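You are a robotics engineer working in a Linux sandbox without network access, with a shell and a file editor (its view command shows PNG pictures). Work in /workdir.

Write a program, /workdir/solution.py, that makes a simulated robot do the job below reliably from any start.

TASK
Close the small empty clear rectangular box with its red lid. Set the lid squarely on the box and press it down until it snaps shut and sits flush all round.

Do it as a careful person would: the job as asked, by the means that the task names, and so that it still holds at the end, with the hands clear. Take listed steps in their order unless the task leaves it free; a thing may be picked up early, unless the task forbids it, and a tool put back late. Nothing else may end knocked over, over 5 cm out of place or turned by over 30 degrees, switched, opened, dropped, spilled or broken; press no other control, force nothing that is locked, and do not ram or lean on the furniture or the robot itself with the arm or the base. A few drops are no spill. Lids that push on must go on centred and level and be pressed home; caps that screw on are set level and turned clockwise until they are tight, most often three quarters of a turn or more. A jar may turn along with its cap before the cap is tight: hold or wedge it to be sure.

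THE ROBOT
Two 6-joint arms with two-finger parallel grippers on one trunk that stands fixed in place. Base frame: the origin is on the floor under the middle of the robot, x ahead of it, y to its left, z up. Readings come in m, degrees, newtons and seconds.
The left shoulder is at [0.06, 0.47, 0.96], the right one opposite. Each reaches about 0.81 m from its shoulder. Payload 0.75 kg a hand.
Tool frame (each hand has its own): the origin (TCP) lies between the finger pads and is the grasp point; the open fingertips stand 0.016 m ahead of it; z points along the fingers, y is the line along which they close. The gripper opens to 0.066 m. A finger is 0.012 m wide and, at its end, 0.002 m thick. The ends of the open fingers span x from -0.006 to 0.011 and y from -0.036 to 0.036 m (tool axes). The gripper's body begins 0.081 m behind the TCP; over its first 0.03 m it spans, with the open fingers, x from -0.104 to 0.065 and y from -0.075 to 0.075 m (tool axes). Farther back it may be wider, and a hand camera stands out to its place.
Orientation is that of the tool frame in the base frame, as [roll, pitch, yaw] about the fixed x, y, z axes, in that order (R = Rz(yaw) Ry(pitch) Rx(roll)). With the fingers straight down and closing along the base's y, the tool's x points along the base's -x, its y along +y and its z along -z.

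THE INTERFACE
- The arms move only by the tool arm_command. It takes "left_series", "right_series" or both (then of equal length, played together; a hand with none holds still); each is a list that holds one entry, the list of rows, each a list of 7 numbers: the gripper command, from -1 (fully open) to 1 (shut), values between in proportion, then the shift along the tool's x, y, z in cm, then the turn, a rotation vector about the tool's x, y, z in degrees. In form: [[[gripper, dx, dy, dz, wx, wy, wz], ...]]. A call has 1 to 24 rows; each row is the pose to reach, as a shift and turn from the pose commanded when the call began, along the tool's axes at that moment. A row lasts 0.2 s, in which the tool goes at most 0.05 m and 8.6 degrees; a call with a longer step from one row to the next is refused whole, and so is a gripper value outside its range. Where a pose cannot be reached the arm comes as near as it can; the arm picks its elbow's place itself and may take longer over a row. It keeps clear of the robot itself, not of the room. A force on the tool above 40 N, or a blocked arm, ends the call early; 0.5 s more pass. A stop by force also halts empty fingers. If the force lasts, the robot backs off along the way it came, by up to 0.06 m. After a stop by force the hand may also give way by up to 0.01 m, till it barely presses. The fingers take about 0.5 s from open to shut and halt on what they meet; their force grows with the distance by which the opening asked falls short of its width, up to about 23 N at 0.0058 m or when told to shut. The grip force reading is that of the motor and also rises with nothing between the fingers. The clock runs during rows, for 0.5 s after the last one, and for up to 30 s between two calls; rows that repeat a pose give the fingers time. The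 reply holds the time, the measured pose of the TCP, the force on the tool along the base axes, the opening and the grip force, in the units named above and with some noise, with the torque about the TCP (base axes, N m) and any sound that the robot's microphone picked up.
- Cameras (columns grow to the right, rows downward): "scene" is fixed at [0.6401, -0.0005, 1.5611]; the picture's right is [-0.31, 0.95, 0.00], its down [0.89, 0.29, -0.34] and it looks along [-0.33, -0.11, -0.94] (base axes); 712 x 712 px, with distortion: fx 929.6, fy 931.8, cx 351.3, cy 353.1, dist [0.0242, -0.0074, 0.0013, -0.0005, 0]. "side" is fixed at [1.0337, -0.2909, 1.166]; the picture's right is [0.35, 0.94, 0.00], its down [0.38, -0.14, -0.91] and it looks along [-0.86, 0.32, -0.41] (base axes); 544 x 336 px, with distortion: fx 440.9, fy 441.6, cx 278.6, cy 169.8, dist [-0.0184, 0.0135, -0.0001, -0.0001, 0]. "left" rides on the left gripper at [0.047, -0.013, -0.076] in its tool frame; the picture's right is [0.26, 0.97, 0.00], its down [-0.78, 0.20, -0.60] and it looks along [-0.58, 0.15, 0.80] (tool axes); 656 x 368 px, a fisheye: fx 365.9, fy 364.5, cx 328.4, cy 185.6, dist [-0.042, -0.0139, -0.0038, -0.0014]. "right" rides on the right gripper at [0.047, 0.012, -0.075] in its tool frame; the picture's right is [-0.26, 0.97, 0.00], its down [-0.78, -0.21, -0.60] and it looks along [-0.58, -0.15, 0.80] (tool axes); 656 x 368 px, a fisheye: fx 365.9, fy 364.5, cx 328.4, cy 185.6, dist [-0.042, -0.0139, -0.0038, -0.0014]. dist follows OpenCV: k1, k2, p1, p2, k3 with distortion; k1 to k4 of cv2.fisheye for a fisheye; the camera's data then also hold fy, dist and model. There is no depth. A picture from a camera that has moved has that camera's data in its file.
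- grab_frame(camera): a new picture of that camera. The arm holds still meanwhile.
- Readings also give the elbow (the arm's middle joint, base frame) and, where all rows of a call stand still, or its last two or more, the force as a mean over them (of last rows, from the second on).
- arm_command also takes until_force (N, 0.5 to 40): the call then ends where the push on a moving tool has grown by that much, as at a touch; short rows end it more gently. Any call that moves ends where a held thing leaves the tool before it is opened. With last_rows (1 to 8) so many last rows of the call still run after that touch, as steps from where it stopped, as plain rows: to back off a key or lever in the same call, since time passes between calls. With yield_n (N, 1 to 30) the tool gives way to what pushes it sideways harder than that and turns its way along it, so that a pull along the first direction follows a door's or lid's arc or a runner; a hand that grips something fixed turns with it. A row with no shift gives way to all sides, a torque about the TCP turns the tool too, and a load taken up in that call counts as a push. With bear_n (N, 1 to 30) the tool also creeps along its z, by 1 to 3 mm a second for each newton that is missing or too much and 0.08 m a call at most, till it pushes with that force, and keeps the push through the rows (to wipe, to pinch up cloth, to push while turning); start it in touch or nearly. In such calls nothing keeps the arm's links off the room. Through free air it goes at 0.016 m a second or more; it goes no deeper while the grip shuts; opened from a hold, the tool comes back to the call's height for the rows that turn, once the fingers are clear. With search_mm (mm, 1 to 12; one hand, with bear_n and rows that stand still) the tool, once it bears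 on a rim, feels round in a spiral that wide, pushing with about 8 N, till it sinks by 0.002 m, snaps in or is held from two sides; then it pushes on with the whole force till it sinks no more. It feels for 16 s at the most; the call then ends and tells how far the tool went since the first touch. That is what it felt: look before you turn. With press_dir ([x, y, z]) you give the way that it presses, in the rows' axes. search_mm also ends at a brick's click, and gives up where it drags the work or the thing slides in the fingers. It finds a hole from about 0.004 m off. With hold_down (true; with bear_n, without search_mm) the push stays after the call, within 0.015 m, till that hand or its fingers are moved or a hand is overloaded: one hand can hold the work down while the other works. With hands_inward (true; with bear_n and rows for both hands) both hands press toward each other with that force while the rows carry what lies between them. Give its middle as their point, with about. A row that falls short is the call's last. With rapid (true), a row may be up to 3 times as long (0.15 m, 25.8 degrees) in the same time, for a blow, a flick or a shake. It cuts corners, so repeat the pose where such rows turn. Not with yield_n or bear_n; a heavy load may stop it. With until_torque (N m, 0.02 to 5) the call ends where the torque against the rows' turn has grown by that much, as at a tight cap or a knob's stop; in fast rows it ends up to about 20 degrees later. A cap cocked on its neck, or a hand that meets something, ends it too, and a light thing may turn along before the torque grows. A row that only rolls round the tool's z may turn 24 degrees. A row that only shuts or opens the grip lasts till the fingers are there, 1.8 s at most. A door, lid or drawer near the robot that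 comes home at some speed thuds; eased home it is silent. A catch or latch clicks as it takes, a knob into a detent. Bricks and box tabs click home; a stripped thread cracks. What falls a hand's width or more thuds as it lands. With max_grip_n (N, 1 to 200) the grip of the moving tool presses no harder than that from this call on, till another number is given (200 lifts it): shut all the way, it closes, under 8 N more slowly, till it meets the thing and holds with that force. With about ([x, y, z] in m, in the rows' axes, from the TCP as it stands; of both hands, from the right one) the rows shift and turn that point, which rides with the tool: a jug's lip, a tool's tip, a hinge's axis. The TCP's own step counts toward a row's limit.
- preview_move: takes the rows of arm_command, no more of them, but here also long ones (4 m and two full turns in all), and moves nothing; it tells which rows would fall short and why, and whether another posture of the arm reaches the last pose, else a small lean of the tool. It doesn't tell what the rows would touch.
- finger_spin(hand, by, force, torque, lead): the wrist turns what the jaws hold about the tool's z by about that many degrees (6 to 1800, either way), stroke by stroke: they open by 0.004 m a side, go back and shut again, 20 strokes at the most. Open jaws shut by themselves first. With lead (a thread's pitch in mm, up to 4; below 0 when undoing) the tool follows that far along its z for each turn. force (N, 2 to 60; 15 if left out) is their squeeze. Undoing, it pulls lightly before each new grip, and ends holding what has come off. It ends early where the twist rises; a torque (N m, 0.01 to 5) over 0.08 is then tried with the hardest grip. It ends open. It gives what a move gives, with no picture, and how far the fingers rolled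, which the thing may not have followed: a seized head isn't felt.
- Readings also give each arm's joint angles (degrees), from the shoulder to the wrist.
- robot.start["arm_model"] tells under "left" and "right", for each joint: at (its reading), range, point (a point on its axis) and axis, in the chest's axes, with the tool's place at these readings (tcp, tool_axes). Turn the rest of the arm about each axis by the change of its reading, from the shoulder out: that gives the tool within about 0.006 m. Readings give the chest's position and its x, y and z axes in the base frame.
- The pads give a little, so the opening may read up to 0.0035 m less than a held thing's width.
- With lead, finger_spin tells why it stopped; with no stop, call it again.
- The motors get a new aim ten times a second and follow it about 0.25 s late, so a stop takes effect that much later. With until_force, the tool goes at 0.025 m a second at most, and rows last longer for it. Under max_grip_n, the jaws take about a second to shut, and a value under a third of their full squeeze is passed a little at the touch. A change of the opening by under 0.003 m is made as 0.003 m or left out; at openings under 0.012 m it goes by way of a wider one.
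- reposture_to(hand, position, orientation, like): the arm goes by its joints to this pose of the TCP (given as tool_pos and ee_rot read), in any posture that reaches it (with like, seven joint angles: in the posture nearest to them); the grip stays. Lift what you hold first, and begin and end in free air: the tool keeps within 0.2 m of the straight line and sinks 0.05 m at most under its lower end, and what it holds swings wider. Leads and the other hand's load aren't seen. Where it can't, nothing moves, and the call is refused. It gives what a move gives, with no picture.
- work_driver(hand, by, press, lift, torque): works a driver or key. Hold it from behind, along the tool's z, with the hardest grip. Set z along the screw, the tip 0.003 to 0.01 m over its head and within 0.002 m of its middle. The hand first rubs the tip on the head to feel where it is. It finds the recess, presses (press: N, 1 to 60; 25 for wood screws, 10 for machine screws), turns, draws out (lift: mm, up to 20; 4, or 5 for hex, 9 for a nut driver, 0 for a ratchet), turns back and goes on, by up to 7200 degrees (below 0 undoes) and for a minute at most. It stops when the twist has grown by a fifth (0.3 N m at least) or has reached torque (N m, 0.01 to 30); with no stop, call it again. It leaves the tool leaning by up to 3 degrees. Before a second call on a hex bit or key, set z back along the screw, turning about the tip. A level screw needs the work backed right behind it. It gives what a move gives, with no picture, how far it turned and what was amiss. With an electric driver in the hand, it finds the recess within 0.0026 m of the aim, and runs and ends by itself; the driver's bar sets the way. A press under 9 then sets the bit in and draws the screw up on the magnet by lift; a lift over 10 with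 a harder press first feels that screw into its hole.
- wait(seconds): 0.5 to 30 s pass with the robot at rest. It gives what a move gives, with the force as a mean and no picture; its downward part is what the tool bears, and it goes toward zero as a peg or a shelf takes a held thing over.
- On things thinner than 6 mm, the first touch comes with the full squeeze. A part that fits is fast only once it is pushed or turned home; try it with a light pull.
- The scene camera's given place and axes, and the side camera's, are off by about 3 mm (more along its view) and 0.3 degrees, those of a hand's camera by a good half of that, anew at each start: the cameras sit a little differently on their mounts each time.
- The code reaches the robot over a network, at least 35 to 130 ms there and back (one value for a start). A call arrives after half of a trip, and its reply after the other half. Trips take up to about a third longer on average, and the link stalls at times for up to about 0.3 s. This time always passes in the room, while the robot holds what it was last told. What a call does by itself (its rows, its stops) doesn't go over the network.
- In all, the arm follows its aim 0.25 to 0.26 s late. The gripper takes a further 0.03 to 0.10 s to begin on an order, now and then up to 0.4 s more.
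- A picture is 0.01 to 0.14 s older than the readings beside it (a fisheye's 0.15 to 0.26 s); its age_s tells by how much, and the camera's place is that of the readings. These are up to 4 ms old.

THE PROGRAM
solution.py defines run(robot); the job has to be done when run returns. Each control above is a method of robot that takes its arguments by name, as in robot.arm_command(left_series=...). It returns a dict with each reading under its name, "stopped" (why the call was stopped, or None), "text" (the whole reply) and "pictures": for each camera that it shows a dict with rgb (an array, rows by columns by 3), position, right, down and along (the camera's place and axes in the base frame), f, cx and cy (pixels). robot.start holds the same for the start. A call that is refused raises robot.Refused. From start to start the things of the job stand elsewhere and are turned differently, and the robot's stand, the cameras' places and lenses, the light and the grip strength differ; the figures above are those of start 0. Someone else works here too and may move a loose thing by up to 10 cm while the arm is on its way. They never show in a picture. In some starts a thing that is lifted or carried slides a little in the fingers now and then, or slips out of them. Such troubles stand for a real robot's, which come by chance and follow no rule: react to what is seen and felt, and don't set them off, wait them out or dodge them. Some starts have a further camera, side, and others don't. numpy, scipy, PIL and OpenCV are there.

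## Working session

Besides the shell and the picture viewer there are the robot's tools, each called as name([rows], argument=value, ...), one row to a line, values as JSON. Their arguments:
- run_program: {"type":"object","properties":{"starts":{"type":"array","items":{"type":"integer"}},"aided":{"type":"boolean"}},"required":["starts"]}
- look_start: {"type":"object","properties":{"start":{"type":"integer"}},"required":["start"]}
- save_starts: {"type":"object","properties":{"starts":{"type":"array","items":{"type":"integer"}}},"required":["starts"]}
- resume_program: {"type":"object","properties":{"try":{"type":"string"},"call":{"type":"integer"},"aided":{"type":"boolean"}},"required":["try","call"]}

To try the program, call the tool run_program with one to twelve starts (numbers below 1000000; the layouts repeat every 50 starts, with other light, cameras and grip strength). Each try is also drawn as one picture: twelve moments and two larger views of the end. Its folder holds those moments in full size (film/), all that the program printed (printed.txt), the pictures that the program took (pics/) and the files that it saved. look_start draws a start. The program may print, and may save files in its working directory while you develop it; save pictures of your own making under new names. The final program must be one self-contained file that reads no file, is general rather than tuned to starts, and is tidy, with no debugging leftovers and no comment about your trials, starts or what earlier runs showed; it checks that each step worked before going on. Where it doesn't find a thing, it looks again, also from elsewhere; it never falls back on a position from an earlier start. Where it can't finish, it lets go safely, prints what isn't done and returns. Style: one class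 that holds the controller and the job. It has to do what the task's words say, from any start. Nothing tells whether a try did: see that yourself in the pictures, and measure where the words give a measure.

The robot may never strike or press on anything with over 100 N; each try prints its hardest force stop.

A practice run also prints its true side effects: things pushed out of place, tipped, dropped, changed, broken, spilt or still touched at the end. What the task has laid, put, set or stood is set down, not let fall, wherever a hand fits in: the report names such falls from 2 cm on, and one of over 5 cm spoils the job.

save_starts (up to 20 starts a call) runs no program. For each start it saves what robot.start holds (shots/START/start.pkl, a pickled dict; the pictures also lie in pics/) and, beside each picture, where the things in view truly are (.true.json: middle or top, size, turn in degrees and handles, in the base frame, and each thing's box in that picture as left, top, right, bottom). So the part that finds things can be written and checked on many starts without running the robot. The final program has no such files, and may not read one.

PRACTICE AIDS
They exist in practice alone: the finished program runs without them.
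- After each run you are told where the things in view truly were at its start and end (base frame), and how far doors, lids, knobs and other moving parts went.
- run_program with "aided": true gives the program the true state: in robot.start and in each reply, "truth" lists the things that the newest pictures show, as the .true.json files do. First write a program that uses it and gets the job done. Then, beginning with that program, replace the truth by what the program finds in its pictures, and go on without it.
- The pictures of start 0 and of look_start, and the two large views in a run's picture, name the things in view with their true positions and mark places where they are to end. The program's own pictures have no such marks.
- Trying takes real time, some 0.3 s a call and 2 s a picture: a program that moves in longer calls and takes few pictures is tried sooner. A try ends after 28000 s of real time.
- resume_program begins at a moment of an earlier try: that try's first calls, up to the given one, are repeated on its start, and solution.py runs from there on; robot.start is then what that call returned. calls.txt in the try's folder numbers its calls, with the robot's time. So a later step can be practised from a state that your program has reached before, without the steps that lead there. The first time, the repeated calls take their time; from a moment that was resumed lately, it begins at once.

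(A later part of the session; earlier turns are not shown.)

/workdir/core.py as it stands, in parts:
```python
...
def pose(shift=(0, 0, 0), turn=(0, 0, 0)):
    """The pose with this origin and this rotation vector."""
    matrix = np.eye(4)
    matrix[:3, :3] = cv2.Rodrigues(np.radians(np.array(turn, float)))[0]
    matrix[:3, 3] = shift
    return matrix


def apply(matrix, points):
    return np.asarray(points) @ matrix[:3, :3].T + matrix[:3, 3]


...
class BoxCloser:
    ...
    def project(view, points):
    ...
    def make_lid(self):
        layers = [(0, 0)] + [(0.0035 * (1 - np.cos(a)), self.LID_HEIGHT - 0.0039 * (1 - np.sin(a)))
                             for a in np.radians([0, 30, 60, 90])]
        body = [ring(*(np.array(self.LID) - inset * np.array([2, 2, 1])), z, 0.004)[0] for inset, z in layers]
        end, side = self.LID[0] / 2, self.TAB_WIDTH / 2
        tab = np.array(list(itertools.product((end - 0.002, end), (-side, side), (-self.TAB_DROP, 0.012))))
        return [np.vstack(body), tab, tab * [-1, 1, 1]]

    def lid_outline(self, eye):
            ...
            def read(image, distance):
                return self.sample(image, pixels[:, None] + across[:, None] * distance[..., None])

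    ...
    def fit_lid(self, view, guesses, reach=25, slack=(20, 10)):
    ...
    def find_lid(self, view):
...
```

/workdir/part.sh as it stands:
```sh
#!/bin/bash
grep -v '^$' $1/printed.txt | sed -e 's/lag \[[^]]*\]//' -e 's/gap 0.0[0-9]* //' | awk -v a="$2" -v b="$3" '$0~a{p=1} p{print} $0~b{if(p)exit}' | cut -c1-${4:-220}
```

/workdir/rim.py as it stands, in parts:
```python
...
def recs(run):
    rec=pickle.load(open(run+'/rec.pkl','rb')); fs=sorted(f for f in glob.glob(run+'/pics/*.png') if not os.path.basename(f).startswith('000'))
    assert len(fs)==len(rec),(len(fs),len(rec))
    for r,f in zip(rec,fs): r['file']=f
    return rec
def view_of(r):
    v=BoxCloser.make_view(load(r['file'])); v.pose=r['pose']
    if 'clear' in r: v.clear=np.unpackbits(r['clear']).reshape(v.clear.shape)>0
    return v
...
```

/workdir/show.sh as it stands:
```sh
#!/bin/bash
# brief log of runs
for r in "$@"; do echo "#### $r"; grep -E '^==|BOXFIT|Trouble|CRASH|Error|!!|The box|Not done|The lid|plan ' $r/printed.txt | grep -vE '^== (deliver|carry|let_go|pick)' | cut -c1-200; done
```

```bash
cd /workdir && for r in runs/028_*; do echo $r $(grep -c Trouble $r/printed.txt) $(grep -c 'heard.*snap' $r/printed.txt) "$(grep -E '^The box|^Not done|^The lid|CRASH' $r/printed.txt)" $(grep -E 'BOXFIT' $r/printed.txt | awk '{printf "%s ",$5}') "$(grep 'lid scene' $r/printed.txt | tail -1 | grep -o ' lid \[.*')"; done; ./show.sh runs/028_start212
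```

```text
runs/028_start172 0 1 The box is shut. 0.96 0.87  lid [0.424, 0.107, 0.779] -15.0 t0
runs/028_start173 0 1 The box is shut. 0.94 1.00 
runs/028_start200 0 1 The box is shut. 0.92 0.84 
runs/028_start202 0 1 The box is shut. 1.00 1.00 
runs/028_start204 0 1 The box is shut. 1.00 0.98 
runs/028_start209 0 1 The box is shut. 0.95 0.87  lid [0.368, 0.145, 0.779] -110.0 t0
runs/028_start211 0 1 The box is shut. 0.98 0.97  lid [0.355, 0.13, 0.779] -87.0 t0
runs/028_start212 11 0 Not done: the lid has not snapped onto the box. 1.00 0.95 0.44 0.50 0.25 0.23 0.62 0.27 0.23 
runs/028_start213 0 1 The box is shut. 0.95 0.90 
runs/028_start216 0 1 The box is shut. 0.96 0.93 
runs/028_start221 0 1 The box is shut. 0.80 0.71 
runs/028_start229 0 1 The box is shut. 0.90 0.88  lid [0.365, 0.084, 0.779] -70.0 t0
#### runs/028_start212
== survey call 0 t 0.0
  plan 1.0 right [ 0.5223 -0.1155  0.7068] rpy [ 0.  0. 45.] 18 0.4 s
== take call 3 t 6.8 right [ 0.5223 -0.1155  0.7068] rpy [ 0.  0. 45.] 18 0.0 0.003
== put call 21 t 32.8 right [0.365  0.049  0.7488] rpy [  0.    0.  102.4]
  BOXFIT right wide share 1.00 d [-1.4 -2.  11.6 -0.4 -0.4 -0.8] rel [ -2.6  -1.5  46.2   1.  -10.8   0.6] true [-3.3 -1.4 58.5] yaw -1.0 tilt 11
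  BOXFIT right near share 0.95 d [ 0.1 -0.4  0.4  0.2  0.   0.2] rel [ 9.9  0.9 53.2  0.  -9.2 -0.1] true [ 8.4  1.3 54.5] yaw -1.0 tilt 10
== survey call 40 t 63.7
  plan 0.2 left [0.3651 0.0544 0.7668] rpy [  0.3  -0.2 -78.5] 22 0.1 s
== take call 43 t 70.2 left [0.3651 0.0544 0.7668] rpy [  0.3  -0.2 -78.5] 22 0.001 0.002
== put call 60 t 93.7 left [0.3638 0.0466 0.7488] rpy [  0.    0.  -78.2]
  BOXFIT left wide share 0.44 d [12.8 -3.2  4.5 -0.7 -0.4 -0.8] rel [-10.6 -13.8  65.6  -0.2  -9.    0.6] true [-2.5 -7.7 51.5] yaw 0.0 tilt 10
== find_box_again call 67 t 98.9 left
== put call 72 t 109.0 left [0.368  0.0527 0.7488] rpy [  0.    0.  -78.3]
  BOXFIT left wide share 0.50 d [  2.7 -10.5  -0.    2.5   2.5  -3. ] rel [-20.6  -4.2  69.4   2.1 -13.    2.9] true [-7.2 -0.9 51.5] yaw 0.0 tilt 11
== find_box_again call 79 t 115.2 left
== put call 84 t 125.2 left [0.368  0.0526 0.7488] rpy [  0.    0.  -78.4]
  BOXFIT left wide share 0.25 d [-1.4  1.6  9.3 -1.2 -2.2 -2.5] rel [-7.7  2.2 60.3 -1.7 -8.3  2.6] true [-13.5  -1.9  50.5] yaw 0.0 tilt 11
  BOXFIT left near share 0.23 d [-2.6  1.2  3.5 -0.1  0.3  0.5] rel [ 1.4  0.4 51.5  0.3 -9.5 -0.5] true [-2.4 -1.5 36.5] yaw 0.0 tilt 11
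   !! 97 stopped in row 2 (left hand): the force on the tool passed its limit at 40 N (the readings are from after the stop); the commanded pose is now the measured one
Trouble: the left arm was stopped: stopped in row 2 (left hand): the force on the tool passed its limit at 40 N (the readings are from after the stop); the commanded pose is now the measured one
== recover call 97 t 139.6
== find_box_again call 98 t 139.6 left
== pull_box call 100 t 146.8
== find_box_again call 113 t 176.3 left
== pull_box call 115 t 181.6
== put call 129 t 212.7 left [0.4219 0.0351 0.7488] rpy [  0.    0.  -97.1]
  BOXFIT left wide share 0.62 d [  7.6 -15.    0.6  -1.2  -1.5  -0.2] rel [-15.6  -7.1  67.9  -1.4  -6.1  -0.1] true [-3.  -0.4 50.5] yaw 0.0 tilt 8
== find_box_again call 138 t 225.3 left
== put call 143 t 235.2 left [0.4219 0.0351 0.7488] rpy [  0.   0. -97.]
  BOXFIT left wide share 0.27 d [ 4.5 -6.2  5.5 -2.7 -1.2  2.4] rel [-16.5  -1.4  67.5  -1.6  -7.6  -2.4] true [-14.   -0.1  52.5] yaw 0.0 tilt 11
  BOXFIT left near share 0.23 d [ 3.2 -9.2 -6.9 -0.5  0.2 -0.1] rel [-12.9  -5.   60.4   0.   -9.3  -0.3] true [-5.7 -2.7 34.5] yaw 0.0 tilt 11
   !! 161 left hand out of reach, approached as far as the arm can: row 1 (row 1: the arm can't take that pose from this posture; short by 0.0 m and 4.0 degrees)
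== survey call 162 t 264.8
  plan 0.1 left [0.4294 0.037  0.7678] rpy [  0.1  -0.2 -96.9] 22 0.1 s
== take call 165 t 272.1 left [0.4294 0.037  0.7678] rpy [  0.1  -0.2 -96.9] 22 0.001 0.002
Trouble: something holds the left arm back
== recover call 173 t 287.8
== survey call 175 t 295.0
  plan 0.2 right [0.4295 0.0371 0.7684] rpy [-0.1  0.2 83.1] 26 0.1 s
== take call 177 t 296.5 right [0.4295 0.0371 0.7684] rpy [-0.1  0.2 83.1] 26 0.001 0.002
Trouble: the lid is not where it was
== recover call 197 t 325.6
== survey call 201 t 335.3
  plan 0.5 left [0.4338 0.0616 0.7671] rpy [   0.1   -0.2 -101.9] 18 0.1 s
== take call 202 t 335.3 left [0.4338 0.0616 0.7671] rpy [   0.1   -0.2 -101.9] 18 0.001 0.002
Trouble: something holds the left arm back
== recover call 210 t 352.7
== survey call 212 t 359.8
  plan 2.0 right [0.4339 0.0616 0.7673] rpy [-0.1  0.2 78.1] 22 0.1 s
== take call 213 t 359.8 right [0.4339 0.0616 0.7673] rpy [-0.1  0.2 78.1] 22 0.001 0.002
Trouble: the lid is not where it was
== recover call 235 t 393.1
== survey call 239 t 404.4
  plan 0.5 left [0.447  0.0816 0.7701] rpy [  0.1  -0.6 -85. ] 18 0.1 s
== take call 240 t 404.4 left [0.447  0.0816 0.7701] rpy [  0.1  -0.6 -85. ] 18 0.001 0.002
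Trouble: something holds the left arm back
== recover call 248 t 419.8
== survey call 250 t 426.4
  plan 2.2 left [0.4477 0.0804 0.77  ] rpy [  0.1  -0.6 -85.4] 26 0.1 s
== take call 251 t 426.4 left [0.4477 0.0804 0.77  ] rpy [  0.1  -0.6 -85.4] 26 0.001 0.002
Trouble: something holds the left arm back
== recover call 259 t 442.6
== survey call 261 t 450.0
  plan 2.6 right [0.4477 0.0804 0.7701] rpy [-0.1  0.6 94.6] 26 0.1 s
== take call 262 t 450.0 right [0.4477 0.0804 0.7701] rpy [-0.1  0.6 94.6] 26 0.001 0.002
Trouble: the lid is not where it was
== recover call 284 t 481.7
== survey call 288 t 491.3
  plan 2.0 left [0.453  0.0991 0.768 ] rpy [  0.1  -0.4 -76.4] 22 0.4 s
== take call 289 t 491.3 left [0.453  0.0991 0.768 ] rpy [  0.1  -0.4 -76.4] 22 0.001 0.002
Trouble: something holds the left arm back
== recover call 297 t 507.7
== survey call 299 t 514.4
  plan 2.5 left [0.453  0.0991 0.7678] rpy [  0.1  -0.4 -76.4] 18 0.4 s
== take call 300 t 514.4 left [0.453  0.0991 0.7678] rpy [  0.1  -0.4 -76.4] 18 0.001 0.002
Trouble: something holds the left arm back
== recover call 308 t 530.0
== survey call 310 t 536.2
  plan 3.7 left [0.453  0.0991 0.7677] rpy [  0.1  -0.4 -76.4] 14 0.4 s
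== take call 311 t 536.2 left [0.453  0.0991 0.7677] rpy [  0.1  -0.4 -76.4] 14 0.001 0.002
Trouble: something holds the left arm back
== recover call 319 t 552.0
Not done: the lid has not snapped onto the box.
```

View /workdir/runs/028_start212/film.png

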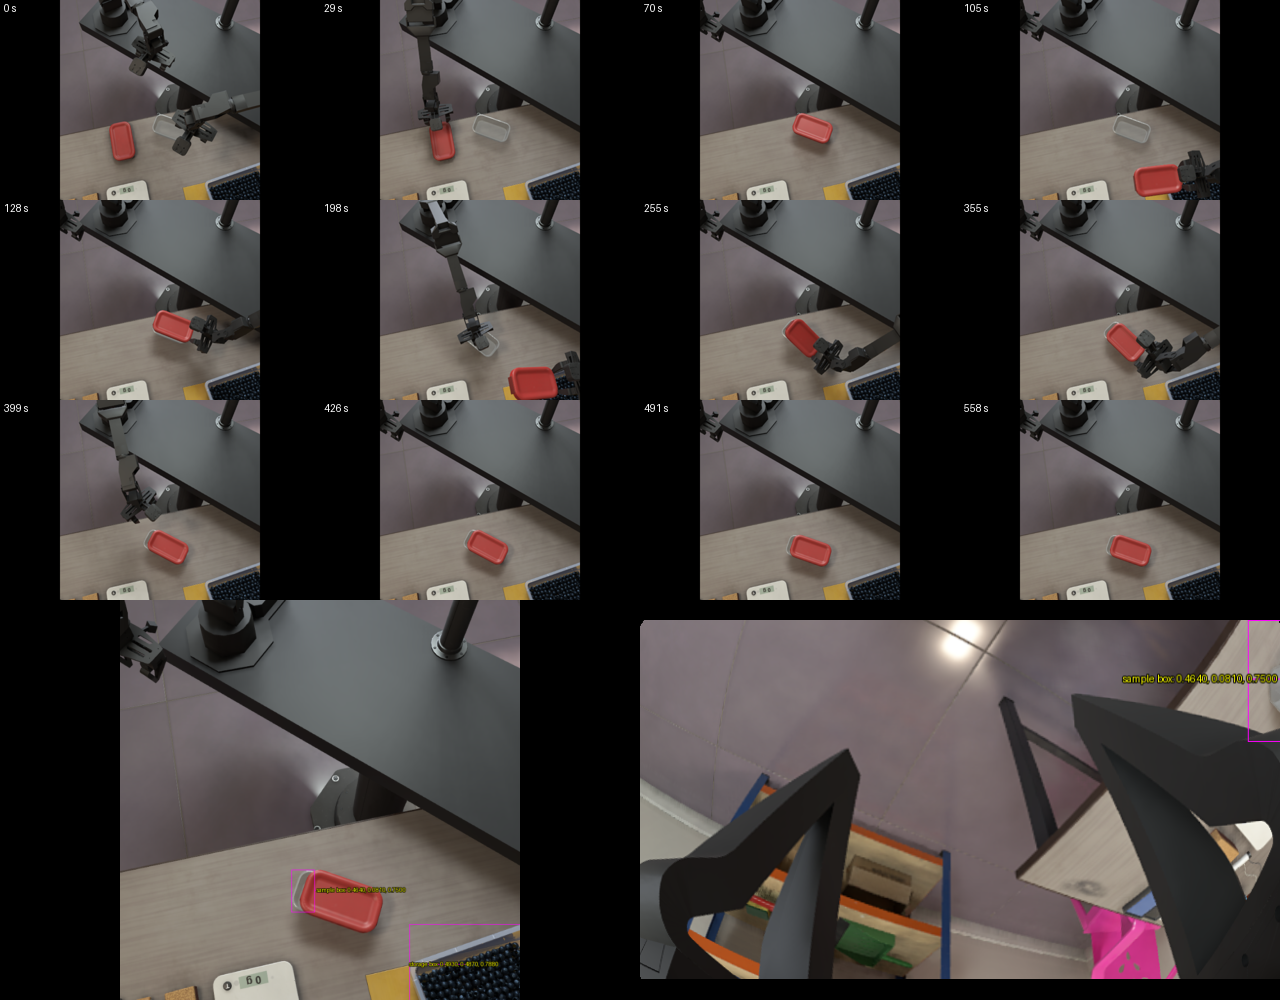

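```bash
cd /workdir && ./part.sh runs/028_start212 '== survey call 0' '== take call 43' 230 | grep -v ' err ' | head -70; for r in runs/02[678]_*; do echo -n "$(basename $r | cut -c10-):$(grep -m1 '^  plan' $r/printed.txt | grep -o '0\.[67][0-9]* *\] rpy' | cut -c1-5) "; done
```

```text
== survey call 0 t 0.0
  [3] lid scene share 0.93 [ 0.5223 -0.1155  0.7071] rpy [ 0.1 -0.1 45. ] d [ -5.7  -9.5 -34.4   0.1  -0.    0. ]  box [0.371, 0.052, 0.75] -77.0 t0
  [3] lid scene share 0.91 [ 0.5223 -0.1156  0.7064] rpy [ 0.1 -0.2 45. ] d [-0.1 -0.1 -0.7  0.1 -0.  -0. ]  box [0.371, 0.052, 0.75] -77.0 t0
  [3] lid scene share 0.92 [ 0.5223 -0.1155  0.7068] rpy [ 0.1 -0.3 45. ] d [ 0.   0.1  0.4  0.1 -0.  -0. ]  box [0.371, 0.052, 0.75] -77.0 t0
  [3] lid scene share 0.98 [ 0.5213 -0.1179  0.6959] rpy [ 0.2  7.  44.4] d [ -6.7 -11.9 -45.6  -4.7   5.1  -0.6]  box [0.371, 0.052, 0.75] -77.0 t0
  [3] lid scene share 0.98 [ 0.522  -0.1168  0.7001] rpy [-2.9 12.7 44.1] d [ 0.7  1.1  4.2 -6.2  1.9  0.3]  box [0.371, 0.052, 0.75] -77.0 t0
  [3] lid scene share 0.99 [ 0.5227 -0.1135  0.7032] rpy [ 6.3 -6.9 43.8] d [ 0.6  3.3  3.1 20.2 -7.6 -0.8]  box [0.371, 0.052, 0.75] -77.0 t0
  box [0.365  0.049  0.7488] rpy [  0.    0.  102.4]
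== pick call 3 t 6.8
  plan 1.0 right [ 0.5223 -0.1155  0.7068] rpy [ 0.  0. 45.] 18 0.4 s
== take call 3 t 6.8 right [ 0.5223 -0.1155  0.7068] rpy [ 0.  0. 45.] 18 0.0 0.003
  [6] lid right share 1.00 [ 0.5309 -0.1059  0.7291] rpy [ 0.5  0.4 44.7] d [ 8.6  9.6 22.4  0.1  0.6 -0.3]  box [0.371, 0.052, 0.75] -77.0 t0 lid [0.53, -0.106, 0.738] -135.0 t0
     cal right [-0.1  1.3  2.5  0.  -3.5 -0.8] rest [ 3.8 -0.2  3.8 -0.  -0.7 -0. ]
  [9] lid right share 1.00 [ 0.5223 -0.1156  0.7064] rpy [-0.  -0.1 45. ] d [-0.  -0.1 -0.4  0.  -0.1  0. ]  box [0.371, 0.052, 0.75] -77.0 t0 lid [0.53, -0.106, 0.738] -135.0 t0
     cal right [-0.1  1.3  2.4 -0.  -3.3 -0.7] rest [ 3.7 -0.1  3.4 -0.  -0.7 -0. ]
  [12] lid right share 0.98 [ 0.5217 -0.1159  0.7073] rpy [ 0.2 -0.4 45.1] d [-0.6 -0.4  0.6  0.4 -0.2  0.1]  box [0.371, 0.052, 0.75] -77.0 t0 lid [0.53, -0.106, 0.738] -135.0 t0
     cal right [-0.1  1.4  2.1 -0.4 -2.9 -0.3] rest [ 3.   0.1  3.4  0.1 -0.6 -0. ]
  [19] lid right share 0.93 [ 0.5246 -0.1129  0.7066] rpy [-0.3  0.2 44.5] d [ 0.6 -0.4  0.5 -0.2 -0.2 -0.4]  box [0.371, 0.052, 0.75] -77.0 t0 lid [0.533, -0.103, 0.739] -135.0 t0
  held: tip front [-81.5   0.1  -6.4] rot [  0.4 -18.    0.4] gap 0.0488
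== deliver call 20 t 32.8 right
  [21] lid right share 0.92 [ 0.5232 -0.1132  0.7186] rpy [-0.2  0.7 44.8] d [ 0.5 -0.1  0.1  0.   0.1  0.1]  box [0.371, 0.052, 0.75] -77.0 t0 lid [0.531, -0.103, 0.751] -135.0 t0
  held: tip front [-81.7   0.7  -6.5] rot [  0.3 -18.    0.3] gap 0.0488
== put call 21 t 32.8 right [0.365  0.049  0.7488] rpy [  0.    0.  102.4]
== carry call 21 t 32.8 right [0.3653 0.0477 0.8195] rpy [  0.  -10.  102.4]
  [23] lid right share 0.92 [ 0.5223 -0.113   0.8191] rpy [ -0.3 -10.2  44.9] d [-0.3  0.2 -0.   0.1 -0.3 -0.2]  box [0.371, 0.052, 0.75] -77.0 t0 lid [0.526, -0.105, 0.852] -135.0 t11
  held: tip front [-81.7   0.2  -6.2] rot [  0.5 -17.8   0.4] gap 0.0488
  [25] lid right share 0.65 [ 0.4439 -0.0342  0.8172] rpy [ 0.3 -9.8 73.9] d [0.4 0.1 0.  0.3 0.1 0.2]  box [0.371, 0.052, 0.75] -77.0 t0 lid [0.444, -0.025, 0.853] -105.0 t10
  held: tip front [-81.9   0.8  -5.8] rot [  0.2 -17.5   0.3] gap 0.0488
  [27] lid right share 0.77 [0.3665 0.0449 0.8166] rpy [  0.2  -9.2 102.2] d [ 0.4  0.1 -0.7 -0.3 -0.2 -0. ]  box [0.371, 0.052, 0.75] -77.0 t0 lid [0.365, 0.051, 0.854] -77.0 t10
  held: tip front [-81.8   1.3  -5.7] rot [  0.3 -17.9   0.3] gap 0.0488
  [28] lid scene share 0.86 [0.3579 0.0485 0.8343] rpy [  0.7  -8.1 103.8] d [-8.6  3.6 17.7 -1.2  0.2  1.7]  box [0.371, 0.052, 0.75] -77.0 t0 lid [0.365, 0.051, 0.854] -77.0 t10
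     cal right [ 0.3  0.3  1.4 -0.5 -0.8 -0.4] rest [ 1.2  2.3  0.8  0.3 -0.1 -0. ]
  [31] lid right share 0.77 [0.3649 0.0456 0.8183] rpy [  0.4  -9.7 102.2] d [-0.7 -0.1  0.2 -0.1  0.1  0.1]  box [0.371, 0.052, 0.75] -77.0 t0 lid [0.373, 0.049, 0.839] -78.0 t11
  held: tip front [-81.8   0.7  -6. ] rot [  0.2 -17.9   0.2] gap 0.0488
     cal right [ 0.2  1.3  1.8  0.6 -1.8 -1.5] rest [ 2.1  1.1  3.1  0.3 -0.5 -0.1]
  BOXFIT right wide share 1.00 d [-1.4 -2.  11.6 -0.4 -0.4 -0.8] rel [ -2.6  -1.5  46.2   1.  -10.8   0.6] true [-3.3 -1.4 58.5] yaw -1.0 tilt 11
  [33] lid right share 0.92 [0.361  0.0557 0.803 ] rpy [  0.   -9.6 101.7] d [ 0.3 -0.6  0.  -0.2 -0.  -0.1]  box [0.371, 0.052, 0.75] -77.0 t0 lid [0.368, 0.06, 0.835] -78.0 t10
  held: tip front [-81.2   0.7  -6.4] rot [  0.2 -18.1   0.3] gap 0.0488
     cal right [ 0.2  1.4  1.7  0.4 -1.7 -1.3] rest [ 1.9  1.   3.1  0.2 -0.4 -0.1]
  BOXFIT right near share 0.95 d [ 0.1 -0.4  0.4  0.2  0.   0.2] rel [ 9.9  0.9 53.2  0.  -9.2 -0.1] true [ 8.4  1.3 54.5] yaw -1.0 tilt 10
== let_go call 38 t 59.1 right
== survey call 40 t 63.7
  [43] lid scene share 0.98 [0.3651 0.0544 0.7668] rpy [ -0.1   0.1 101.5] d [ 3.1  0.4  8.5 -0.  -0.1 -0.5]  box [0.37, 0.058, 0.75] -78.0 t0
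  [43] lid scene share 0.98 [0.3651 0.0544 0.7669] rpy [ -0.2   0.1 101.5] d [ 0.   0.   0.1 -0.  -0.1  0. ]  box [0.37, 0.058, 0.75] -78.0 t0
  [43] lid scene share 0.98 [0.3651 0.0544 0.7668] rpy [ -0.3   0.2 101.5] d [ 0.  -0.  -0.  -0.  -0.1  0. ]  box [0.37, 0.058, 0.75] -78.0 t0
  [43] lid scene share 0.98 [0.3625 0.0534 0.7693] rpy [ 33.3   5.7 103. ] d [  0.5  -0.6  11.  -12.7  31.3  -0.7]  box [0.37, 0.058, 0.75] -78.0 t0
  [43] lid scene share 0.98 [0.3626 0.0534 0.7696] rpy [ 33.6   6.  103.1] d [ 0.1 -0.   0.3 -0.3  0.2  0.1]  box [0.37, 0.058, 0.75] -78.0 t0
  [43] lid scene share 0.98 [0.3625 0.0534 0.7695] rpy [ 33.5   5.8 103.1] d [-0.   0.  -0.1  0.3  0.  -0.1]  box [0.37, 0.058, 0.75] -78.0 t0
  box None
== pick call 43 t 70.2
  plan 0.2 left [0.3651 0.0544 0.7668] rpy [  0.3  -0.2 -78.5] 22 0.1 s
== take call 43 t 70.2 left [0.3651 0.0544 0.7668] rpy [  0.3  -0.2 -78.5] 22 0.001 0.002
101:0.726 105:0.725 108:0.727 110:0.731 114: 115:0.722 117:0.734 118:0.727 120:0.720 122:0.721 127:0.729 128:0.730 153:0.727 156:0.733 157:0.724 159:0.723 164: 165:0.722 169:0.724 172:0.709 173:0.728 174:0.724 176:0.727 177:0.728 172:0.720 173:0.728 200:0.725 202:0.731 204:0.727 209:0.725 211:0.729 212:0.706 213:0.724 216:0.730 221:0.726 229:0.725 
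```

```bash
cd /workdir && cat > os1.py <<'EOF'
"""overlay first scene fit: os1.py run..."""
from rim import *
import sys
class B(BoxCloser):
    def __init__(s): s.lid_parts=s.make_lid(); s.table=s.spot=s.box=None; s.placed=s.snapped=False
    def red_edges(s,view,read,offsets,scale,normals):
        o,f=super().red_edges(view,read,offsets,scale,normals); s.o,s.f=o,f; return o,f
o=[]; b=B()
for run in sys.argv[1:]:
    r=recs('runs/'+run)[0]; v=view_of(r); lid=b.find_lid(v); f=b.fit_lid(v,[lid],5,(30,30,30,.3,.3,10))
    print(run,f.share,f.pose[:3,3]); c=b.project(v,f.pose[:3,3]).astype(int); K=3; x0,x1,y0,y1=c[0]-75,c[0]+75,c[1]-100,c[1]+100; ims=[]
    for k,src in enumerate((np.clip(v.rgb[...,::-1],0,255),cv2.cvtColor(np.clip(v.red*500,0,255).astype(np.uint8),cv2.COLOR_GRAY2BGR))):
        im=cv2.resize(src[y0:y1,x0:x1].astype(np.uint8),None,fx=K,fy=K,interpolation=cv2.INTER_CUBIC)
        P=b.project(v,apply(f.pose,b.lid_outline(apply(inv(f.pose),v.pose[:3,3]))[0]))
        for j,p in enumerate(P):
            j=min(j,len(b.f)-1); col=(0,255,0) if b.f[j] and abs(b.o[j])<1 else (0,255,255) if b.f[j] else (255,0,0)
            if k: cv2.circle(im,tuple(np.round((p-[x0,y0]+0.5)*K-0.5).astype(int)),1,col,-1)
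        ims.append(im)
    o.append(np.vstack(ims))
cv2.imwrite('v/a.png',np.hstack(o))
EOF
python3 os1.py 028_start212 028_start172 028_start211
```

```text
028_start212 0.9225352112676056 [ 0.52 -0.12  0.71]
028_start172 0.8794326241134752 [ 0.53 -0.11  0.72]
028_start211 1.0 [ 0.53 -0.11  0.73]
```

View /workdir/v/a.png

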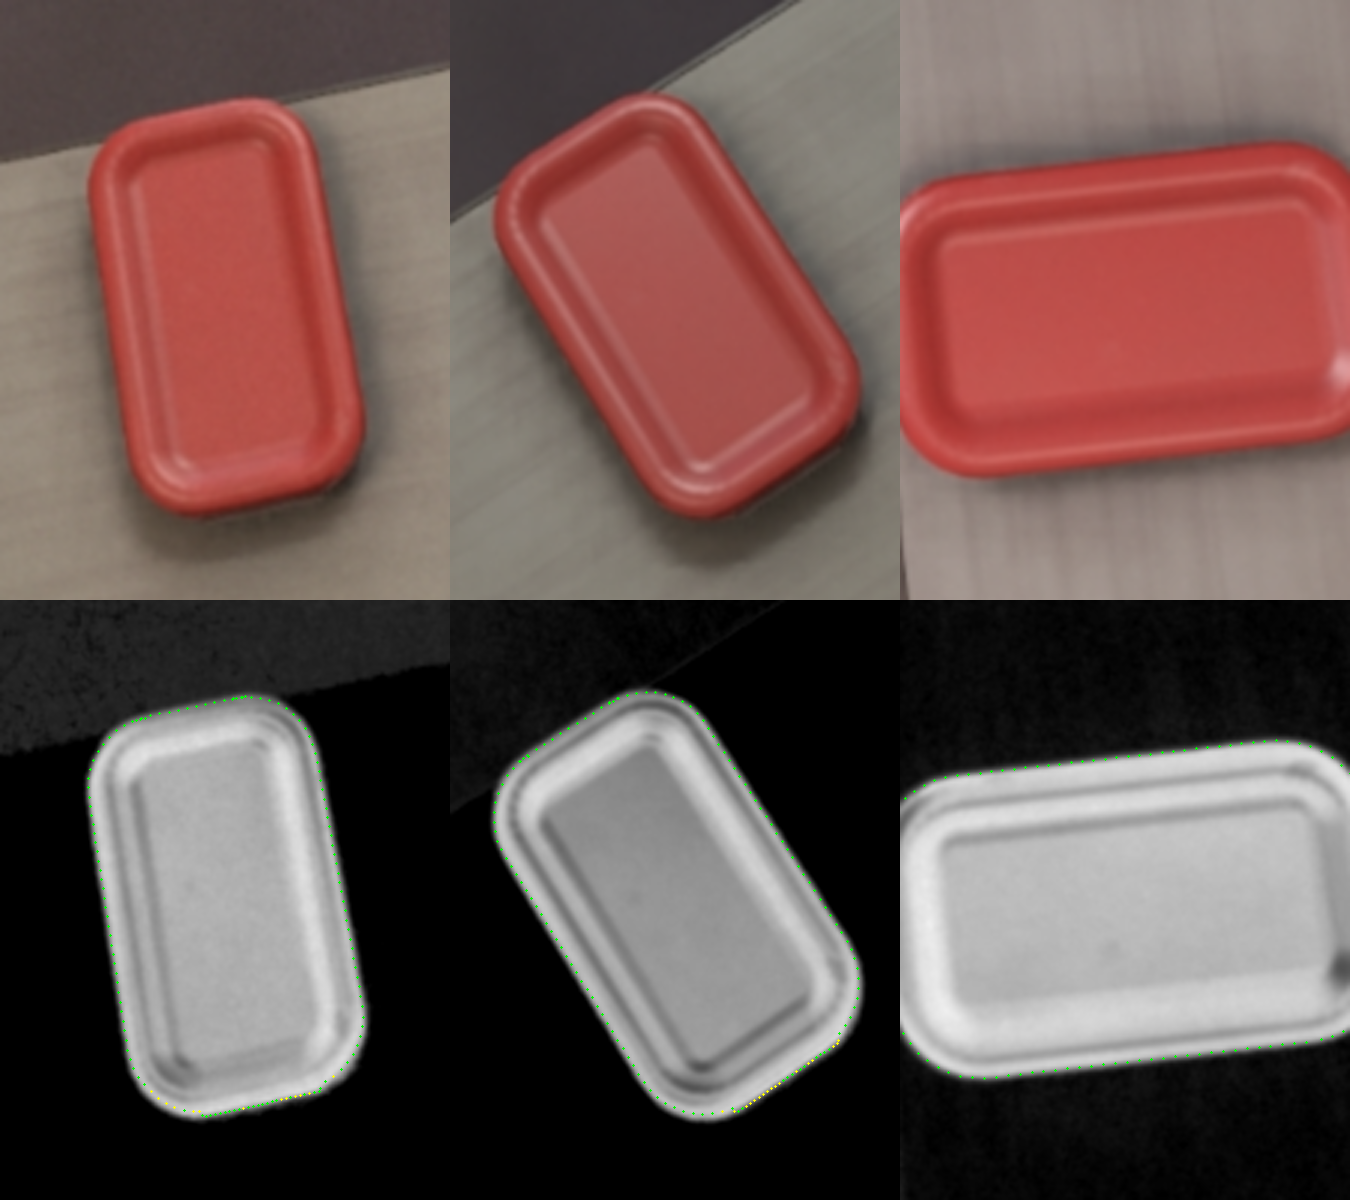

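```bash
cd /workdir && cat > t41.py <<'EOF'
"""z error of first scene fit, with/without tab"""
from rim import *
from multiprocessing import Pool
class B(BoxCloser):
    mode=0
    def __init__(s): s.lid_parts=s.make_lid(); s.table=s.spot=s.box=None; s.placed=s.snapped=False
    def lid_outline(s,eye):
        P,N=super().lid_outline(eye)
        if s.mode:
            keep=(P[:,2]>-0.0001) if s.mode==1 else ~((abs(P[:,1])<0.026)&(P[:,2]<0.001)&(abs(P[:,0])>0.08))
            return P[keep],N[keep]
        return P,N
def one(run):
    cv2.setNumThreads(1)
    try: rec=recs(run)
    except Exception: return None
    b=B(); out=[]
    last=[r for r in rec if r['cam']=='scene' and 'views' in r['stage']][-1]
    shut='The box is shut' in open(run+'/printed.txt').read()
    for r,z in ((rec[0],0.730),(last,0.7705)):
        v=view_of(r); b.mode=0; b.table=None; lid=b.find_lid(v)
        if lid is None or (r is last and not shut): out+= [np.nan]*6; continue
        for b.mode in (0,1,2):
            f=b.fit_lid(v,[lid],15,(30,30,30,.3,.3,10)); f=b.fit_lid(v,[f.pose],5,(30,30,30,.3,.3,10))
            out+=[1000*(f.pose[2,3]-z),f.share]
    h=[r for r in rec if r['cam']!='scene' and 'sight_lid' in r['stage']]
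    out.append(1000*(h[0]['fits'][0][2][2,3]-0.73) if h and h[0].get('fits') else np.nan)
    return run,out
if __name__=='__main__':
    with Pool(2) as p: R=[r for r in p.map(one,sorted(glob.glob('runs/02[4678]_*'))) if r]
    for run,o in R: print(run[5:].ljust(13),np.array(o))
    A=np.array([o for _,o in R]); print('mean',np.nanmean(A,0)); print('sd',np.nanstd(A,0))
    for k in (0,2,4): print('diff first-last',np.nanmean(A[:,k]-A[:,6+k]),np.nanstd(A[:,k]-A[:,6+k]))
EOF
time python3 t41.py
```

```text
024_start14   [-7.6   0.99 -4.8   0.99 -4.73  1.   -4.58  1.   -1.48  1.   -1.48  1.   -6.41]
024_start17   [-3.68  0.82 -0.7   0.88 -0.7   0.88   nan   nan   nan   nan   nan   nan  3.81]
024_start19   [-4.55  0.98 -4.72  0.97 -5.45  0.97 -2.95  1.   -2.74  1.   -2.74  1.   -3.21]
024_start25   [-5.76  1.   -5.23  1.   -6.16  1.   -2.5   1.   -3.26  1.   -3.26  1.   -1.78]
024_start28   [22.62  0.88 22.83  0.89 22.82  0.89  2.38  0.99  2.75  1.    2.75  1.   -5.02]
024_start7    [-1.11  0.99  0.57  1.    0.57  1.    5.51  1.    5.24  1.    3.85  1.    2.83]
026_start101  [-3.84  0.98 -2.16  1.   -2.16  1.    2.26  0.99  2.4   0.99  2.4   0.99  1.27]
026_start105  [-4.5   0.81 -3.88  0.87 -4.17  0.9  -4.35  1.   -4.15  1.   -4.18  1.   -1.76]
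026_start108  [-2.69  0.97 -2.46  0.97 -2.4   0.97 -2.85  0.99 -2.24  1.   -2.24  1.   -8.11]
026_start110  [ 1.3   0.99  1.55  1.    1.6   1.    0.91  0.99  0.99  0.99  1.01  0.99 -5.75]
026_start114  [-14.8    0.91  -6.42   1.    -6.42   1.      nan    nan    nan    nan    nan    nan    nan]
026_start115  [-7.6   1.   -7.49  1.   -7.49  1.     nan   nan   nan   nan   nan   nan  2.96]
026_start117  [ 4.64  1.    4.68  1.    4.64  1.   -1.3   0.99 -1.64  1.   -1.38  1.    4.24]
026_start118  [-2.33  1.   -1.92  1.   -1.92  1.   -0.88  1.   -0.18  1.   -0.22  1.   -9.76]
026_start120  [-9.66  0.88 -4.37  0.99 -4.37  0.99 -4.52  0.92 -1.17  1.   -1.31  1.    4.62]
026_start122  [-8.97  0.79 -7.2   0.87 -7.2   0.87   nan   nan   nan   nan   nan   nan -2.28]
026_start127  [-0.98  1.   -0.98  1.   -0.98  1.   -4.02  0.99 -3.72  1.   -3.72  1.    0.92]
026_start128  [ 0.81  0.99  1.32  0.99  0.91  0.99 -2.46  0.97 -1.33  0.99 -1.33  0.99 -6.05]
027_start153  [-3.26  0.98 -3.09  0.98 -3.    0.99 -3.66  0.99 -4.47  1.   -4.47  1.    6.12]
027_start156  [ 3.34  0.98  5.07  0.99  5.38  0.99 -0.31  0.99  0.52  1.    0.58  1.    1.56]
027_start157  [-5.29  0.96  0.26  0.99  0.26  0.99  4.21  1.    4.16  1.    4.16  1.    2.61]
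027_start159  [-6.75  1.   -6.54  1.   -6.54  1.   -5.41  1.   -7.24  1.   -7.45  1.   -7.32]
027_start164  [-10.59   0.99  -9.83   1.    -9.84   1.    -9.07   0.99  -9.15   1.    -9.15   1.    -5.29]
027_start165  [-7.66  0.99 -6.98  1.   -8.33  1.   -4.68  0.98 -4.51  0.97 -5.54  0.99  2.38]
027_start169  [-5.12  0.99 -4.62  0.99 -4.72  0.99 -6.06  0.93 -2.94  1.   -2.94  1.   -3.56]
027_start172  [-9.76  0.88 -3.53  1.   -3.33  0.99   nan   nan   nan   nan   nan   nan -1.79]
027_start173  [-1.63  1.   -1.58  1.   -1.58  1.    0.53  1.    1.13  1.    1.13  1.    0.07]
027_start174  [-5.94  0.98 -5.13  0.98 -5.13  0.98 -2.73  1.   -1.49  1.   -1.49  1.   -7.28]
027_start176  [-2.77  0.78 -1.84  0.9  -1.84  0.9  -3.88  0.96 -0.87  0.99 -0.91  0.99 -5.73]
027_start177  [-2.06  0.73 -1.89  0.83 -2.18  0.88  0.18  1.    0.83  1.    0.83  1.    1.2 ]
028_start172  [-9.68  0.89 -3.5   1.   -3.35  0.99 -2.78  0.97 -0.27  0.99 -0.27  0.99 -1.73]
028_start173  [-1.67  1.   -1.52  1.   -1.52  1.    0.66  1.    1.21  1.    1.21  1.    0.13]
028_start200  [-4.52  0.71 -4.29  0.84 -4.08  0.85  1.2   1.   -0.38  0.94 -1.63  0.99 -0.7 ]
028_start202  [1.33 0.99 1.29 0.99 1.29 0.99 2.76 1.   3.24 1.   3.55 1.   6.09]
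028_start204  [-2.93  0.9   2.57  0.97  2.64  0.97  3.08  0.99  3.73  1.    3.57  1.   -1.49]
028_start209  [-4.97  0.99 -4.78  0.99 -5.58  0.99 -6.81  1.   -6.21  1.   -6.21  1.   -7.62]
028_start211  [-1.03  1.   -0.95  1.   -0.95  1.   -3.45  1.   -3.37  1.   -3.49  1.   -4.85]
028_start212  [-22.97   0.92 -15.54   0.99 -15.54   0.99    nan    nan    nan    nan    nan    nan  -0.86]
028_start213  [-5.69  0.98 -3.24  1.   -3.24  1.    0.34  1.    0.43  1.    0.46  1.   -4.97]
028_start216  [ 0.51  0.99  0.62  1.    0.62  1.    2.    1.    2.    1.    2.    1.   -2.29]
028_start221  [-3.8   0.99 -2.32  1.   -2.32  1.    0.31  0.99 -0.06  1.   -0.94  1.   -6.05]
028_start229  [-4.56  0.99 -1.88  1.   -1.88  1.    4.76  0.99  4.9   1.    4.9   1.   -4.03]
mean [-3.96  0.94 -2.25  0.97 -2.34  0.98 -1.34  0.99 -0.81  1.   -0.94  1.   -1.83]
sd [6.34 0.08 5.4  0.05 5.47 0.04 3.42 0.02 3.3  0.01 3.29 0.   4.13]
diff first-last -1.3954714942463136 5.113545447212086
diff first-last -0.679367399178038 4.427404203582787
diff first-last -0.659526213651553 4.375763359120126
real	1m25.081s
user	2m25.671s
sys	0m1.750s
```

```bash
cd /workdir && ./part.sh runs/028_start212 '== take call 165' '== survey call 201' 200 | grep -v 'cal ' | cut -c1-190 | head -60
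```

```text
== take call 165 t 272.1 left [0.4294 0.037  0.7678] rpy [  0.1  -0.2 -96.9] 22 0.001 0.002
    166 l err [ -9.7  11.6 -21.1  -0.9  -2.    0.6] q [ 31.  23.  94.  25.  54. -79.] F [-13.0, 8.9, 0.2]   box [0.433, 0.021, 0.75] -96.0 t0 lid [0.435, 0.042, 0.784] -96.0 t5
    167 l err [ -8.2   8.  -20.2  -1.3  -2.3   0.2] q [ 31.  30.  97.  29.  44. -86.] F [-12.6, 7.3, 2.9]   box [0.433, 0.021, 0.75] -96.0 t0 lid [0.435, 0.042, 0.784] -96.0 t5
  [168] lid left share 0.92 [0.4377 0.0405 0.7782] rpy [  1.   -5.6 -95.9] d [ 8.3  3.4 10.4 -5.4 -0.3  1. ]  box [0.433, 0.021, 0.75] -96.0 t0 lid [0.435, 0.042, 0.784] -96.0 t5
    169 l err [ -6.6   7.8 -19.1  -1.1  -2.    0.5] q [ 30.  36.  98.  42.  37. -98.] F [-12.4, 5.2, 3.8]  
    170 l err [ -3.2   4.9 -11.1  -1.7  -2.8   0.1] q [ 30.  36.  98.  42.  38. -98.] F [-11.5, 7.9, 4.2]  
    171 l err [ 1.  -2.5 -8.  -2.1 -2.9 -0.3] q [ 30.  36.  96.  42.  39. -98.] F [-13.0, 7.9, 3.3]  
    172 l err [ 9.2 -8.4 21.7 -4.  -5.3  0.2] q [ 30.  33.  95.  42.  39. -97.] F [-3.3, 1.5, -9.0]  
    173 l err [13.4 -9.4  9.9 -3.5 -4.4  0. ] q [ 30.  36.  94.  41.  40. -97.] F [-14.9, 7.1, 2.6]  
Trouble: something holds the left arm back
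== recover call 173 t 287.8
    174 l err [ 4.7  0.8 21.3 -3.6 -5.1  0.6] q [ 30.  21.  92.  36.  48. -88.] F [-0.3, -0.1, -9.0]   box [0.433, 0.021, 0.75] -96.0 t0 lid [0.435, 0.042, 0.784] -96.0 t5
    175 l err [-25.4  17.5 -26.6  -2.3  -0.2   1.9] q [ -2. -20. 124.   2.  77.  -0.] F [12.7, 0.1, 1.3]   box [0.433, 0.021, 0.75] -96.0 t0
== survey call 175 t 295.0
    176 l err [ 2.1 18.  -4.8 -2.5 -4.3  2.1] q [ -2. -19. 118.   3.  76.  -0.] F [-10.1, 1.1, -7.2]   box [0.433, 0.021, 0.75] -96.0 t0
  [177] lid scene share 0.98 [0.4295 0.0371 0.7684] rpy [-0.   0.1 83.1] d [ 1.5  1.1 10.1 -0.1 -0.  -0.9]  box [0.433, 0.021, 0.75] -96.0 t0
  [177] lid scene share 0.98 [0.4295 0.0371 0.7684] rpy [-0.   0.1 83.1] d [ 0.   0.   0.1 -0.1 -0.   0. ]  box [0.433, 0.021, 0.75] -96.0 t0
  [177] lid scene share 0.98 [0.4295 0.0371 0.7684] rpy [-0.1  0.2 83.1] d [ 0.   0.  -0.  -0.1 -0.   0. ]  box [0.433, 0.021, 0.75] -96.0 t0
  [177] lid scene share 0.99 [0.429  0.0376 0.7694] rpy [ 8.6  2.5 83.5] d [ 1.   1.6 11.1 -1.5  8.8 -0.7]  box [0.433, 0.021, 0.75] -96.0 t0
  [177] lid scene share 0.99 [0.4292 0.0378 0.7704] rpy [ 9.8  3.3 83.6] d [ 0.1  0.2  1.  -0.6  1.3  0. ]  box [0.433, 0.021, 0.75] -96.0 t0
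  [177] lid scene share 0.99 [0.4292 0.0378 0.7706] rpy [10.2  3.3 83.6] d [ 0.   0.   0.2  0.   0.4 -0. ]  box [0.433, 0.021, 0.75] -96.0 t0
  box None
== pick call 177 t 296.5
  plan 0.2 right [0.4295 0.0371 0.7684] rpy [-0.1  0.2 83.1] 26 0.1 s
== take call 177 t 296.5 right [0.4295 0.0371 0.7684] rpy [-0.1  0.2 83.1] 26 0.001 0.002
    178 r err [ 0.7 -1.4 -0.6  0.   0.2 -0.2] q [ 41.  24.  88.  22.  51. -54.] F [-11.2, -9.5, 1.8]   box [0.433, 0.021, 0.75] -96.0 t0 lid [0.435, 0.042, 0.784] -96.0 t5
    179 r err [-1.1 -2.1 -0.9 -0.2  0.3 -0.2] q [ 41.  30.  93.  26.  41. -60.] F [1.7, 0.6, 5.8]   box [0.433, 0.021, 0.75] -96.0 t0 lid [0.435, 0.042, 0.784] -96.0 t5
  [180] lid right share 1.00 [0.4354 0.0416 0.7748] rpy [ 0.6  5.1 83.9] d [ 5.8  4.5  6.4 -4.8  1.2  0.7]  box [0.433, 0.021, 0.75] -96.0 t0 lid [0.435, 0.042, 0.784] -96.0 t5
    181 r err [-0.8 -0.8 -0.2  0.2  0.   0.4] q [ 44.  39.  81.  18.  45. -51.] F [-11.6, -12.5, 1.2]  
  [182] lid right share 0.99 [0.4257 0.0376 0.7686] rpy [ 0.7  0.7 83.8] d [-3.8  0.5  0.2  0.6  0.6  0.7]  box [0.433, 0.021, 0.75] -96.0 t0 lid [0.435, 0.042, 0.784] -96.0 t5
    184 r err [ 1.1  0.6  0.4 -0.1 -0.5 -0.1] q [ 44.  42.  80.  20.  44. -52.] F [-11.2, -11.2, 4.4]  
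  [185] lid right share 1.00 [0.43   0.0351 0.7678] rpy [ 0.   1.2 83. ] d [ 0.5 -2.  -0.6 -0.  -0.  -0.2]  box [0.433, 0.021, 0.75] -96.0 t0 lid [0.435, 0.042, 0.784] -96.0 t5
    186 r err [ 0.3  0.2  2.8  0.  -0.2  0.1] q [ 44.  42.  79.  20.  44. -52.] F [-11.2, -12.2, 5.9]  
    187 r err [ 1.5  1.9  2.5  0.5 -0.3  0.1] q [ 44.  42.  79.  20.  44. -53.] F [-5.5, -6.8, 8.6]  
    188 r err [ 0.5  0.9  1.7  0.6  0.1 -0.5] q [ 44.  42.  80.  21.  44. -52.] F [-0.2, -1.5, 9.8]  
    189 r err [ 2.  -0.6  2.4  0.1  0.1 -0.4] q [ 44.  43.  77.  19.  45. -51.] F [-11.3, -16.0, 8.6]   box [0.436, 0.028, 0.75] -96.0 t0 lid [0.439, 0.049, 0.784] -96.0 t5
    190 r err [ 2.9  0.1  5.4  0.4 -0.1 -0.3] q [ 44.  44.  77.  20.  45. -51.] F [-9.2, -12.2, 13.0]   box [0.437, 0.03, 0.75] -96.0 t0 lid [0.44, 0.052, 0.784] -96.0 t5
  [192] lid right share 0.03 [0.4349 0.0421 0.7758] rpy [-1.3 -0.4 82.7] d [-0.6 -0.4 -0.4  0.5 -0.5 -0.3]  box [0.435, 0.043, 0.751] -102.0 t1 lid [0.44, 0.065, 0.785] -102.0 t4
  [192] lid right share 0.06 [0.4377 0.0422 0.787 ] rpy [-4.8 -7.6 84.7] d [ 2.2 -0.2 10.7  7.3 -4.8  1.5]  box [0.435, 0.043, 0.751] -102.0 t1 lid [0.44, 0.065, 0.785] -102.0 t4
  held: tip front [-79.8   0.   -6.5] rot [  0. -26.   0.] gap 0.0
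    194 r err [-2.  -0.3 -1.3 -0.2 -0.1  0. ] q [ 44.  42.  81.  20.  43. -53.] F [12.9, 14.2, -6.9]  
    195 r err [-1.8 -2.1 -6.8 -0.6  0.7  0.1] q [ 44.  42.  80.  20.  44. -53.] F [-13.4, -10.6, 3.3]  
    196 r err [ 0.4  0.5 -0.5 -0.   0.2  0.2] q [ 44.  42.  80.  20.  44. -53.] F [2.1, 1.6, -7.0]  
  [197] lid right share 1.00 [0.4345 0.0614 0.7704] rpy [ 0.2  1.3 78.2] d [ 4.9 24.3  2.  -0.1  0.2 -5. ]  box [0.436, 0.044, 0.75] -101.0 t0 lid [0.44, 0.066, 0.784] -101.0 t5
Trouble: the lid is not where it was
== recover call 197 t 325.6
== let_go call 197 t 325.6 right
    199 r err [ 1.2  0.2  2.7  0.1 -0.4  0. ] q [ 42.  37.  85.  21.  44. -55.] F [13.6, 13.0, -5.1]   box [0.436, 0.044, 0.75] -101.0 t0 lid [0.44, 0.066, 0.784] -101.0 t5
    200 r err [ 2.1 -1.5  1.7 -0.  -0.1 -0.2] q [ 42.  29.  78.  17.  58. -49.] F [0.5, 0.9, -8.6]   box [0.436, 0.044, 0.75] -101.0 t0 lid [0.44, 0.066, 0.784] -101.0 t5
    201 r err [ 0.  -3.8  6.3  0.5 -1.2 -0.3] q [  3. -17. 114.   0.  81.   3.] F [11.7, 2.4, 1.7]   box [0.436, 0.044, 0.75] -101.0 t0
== survey call 201 t 335.3
```

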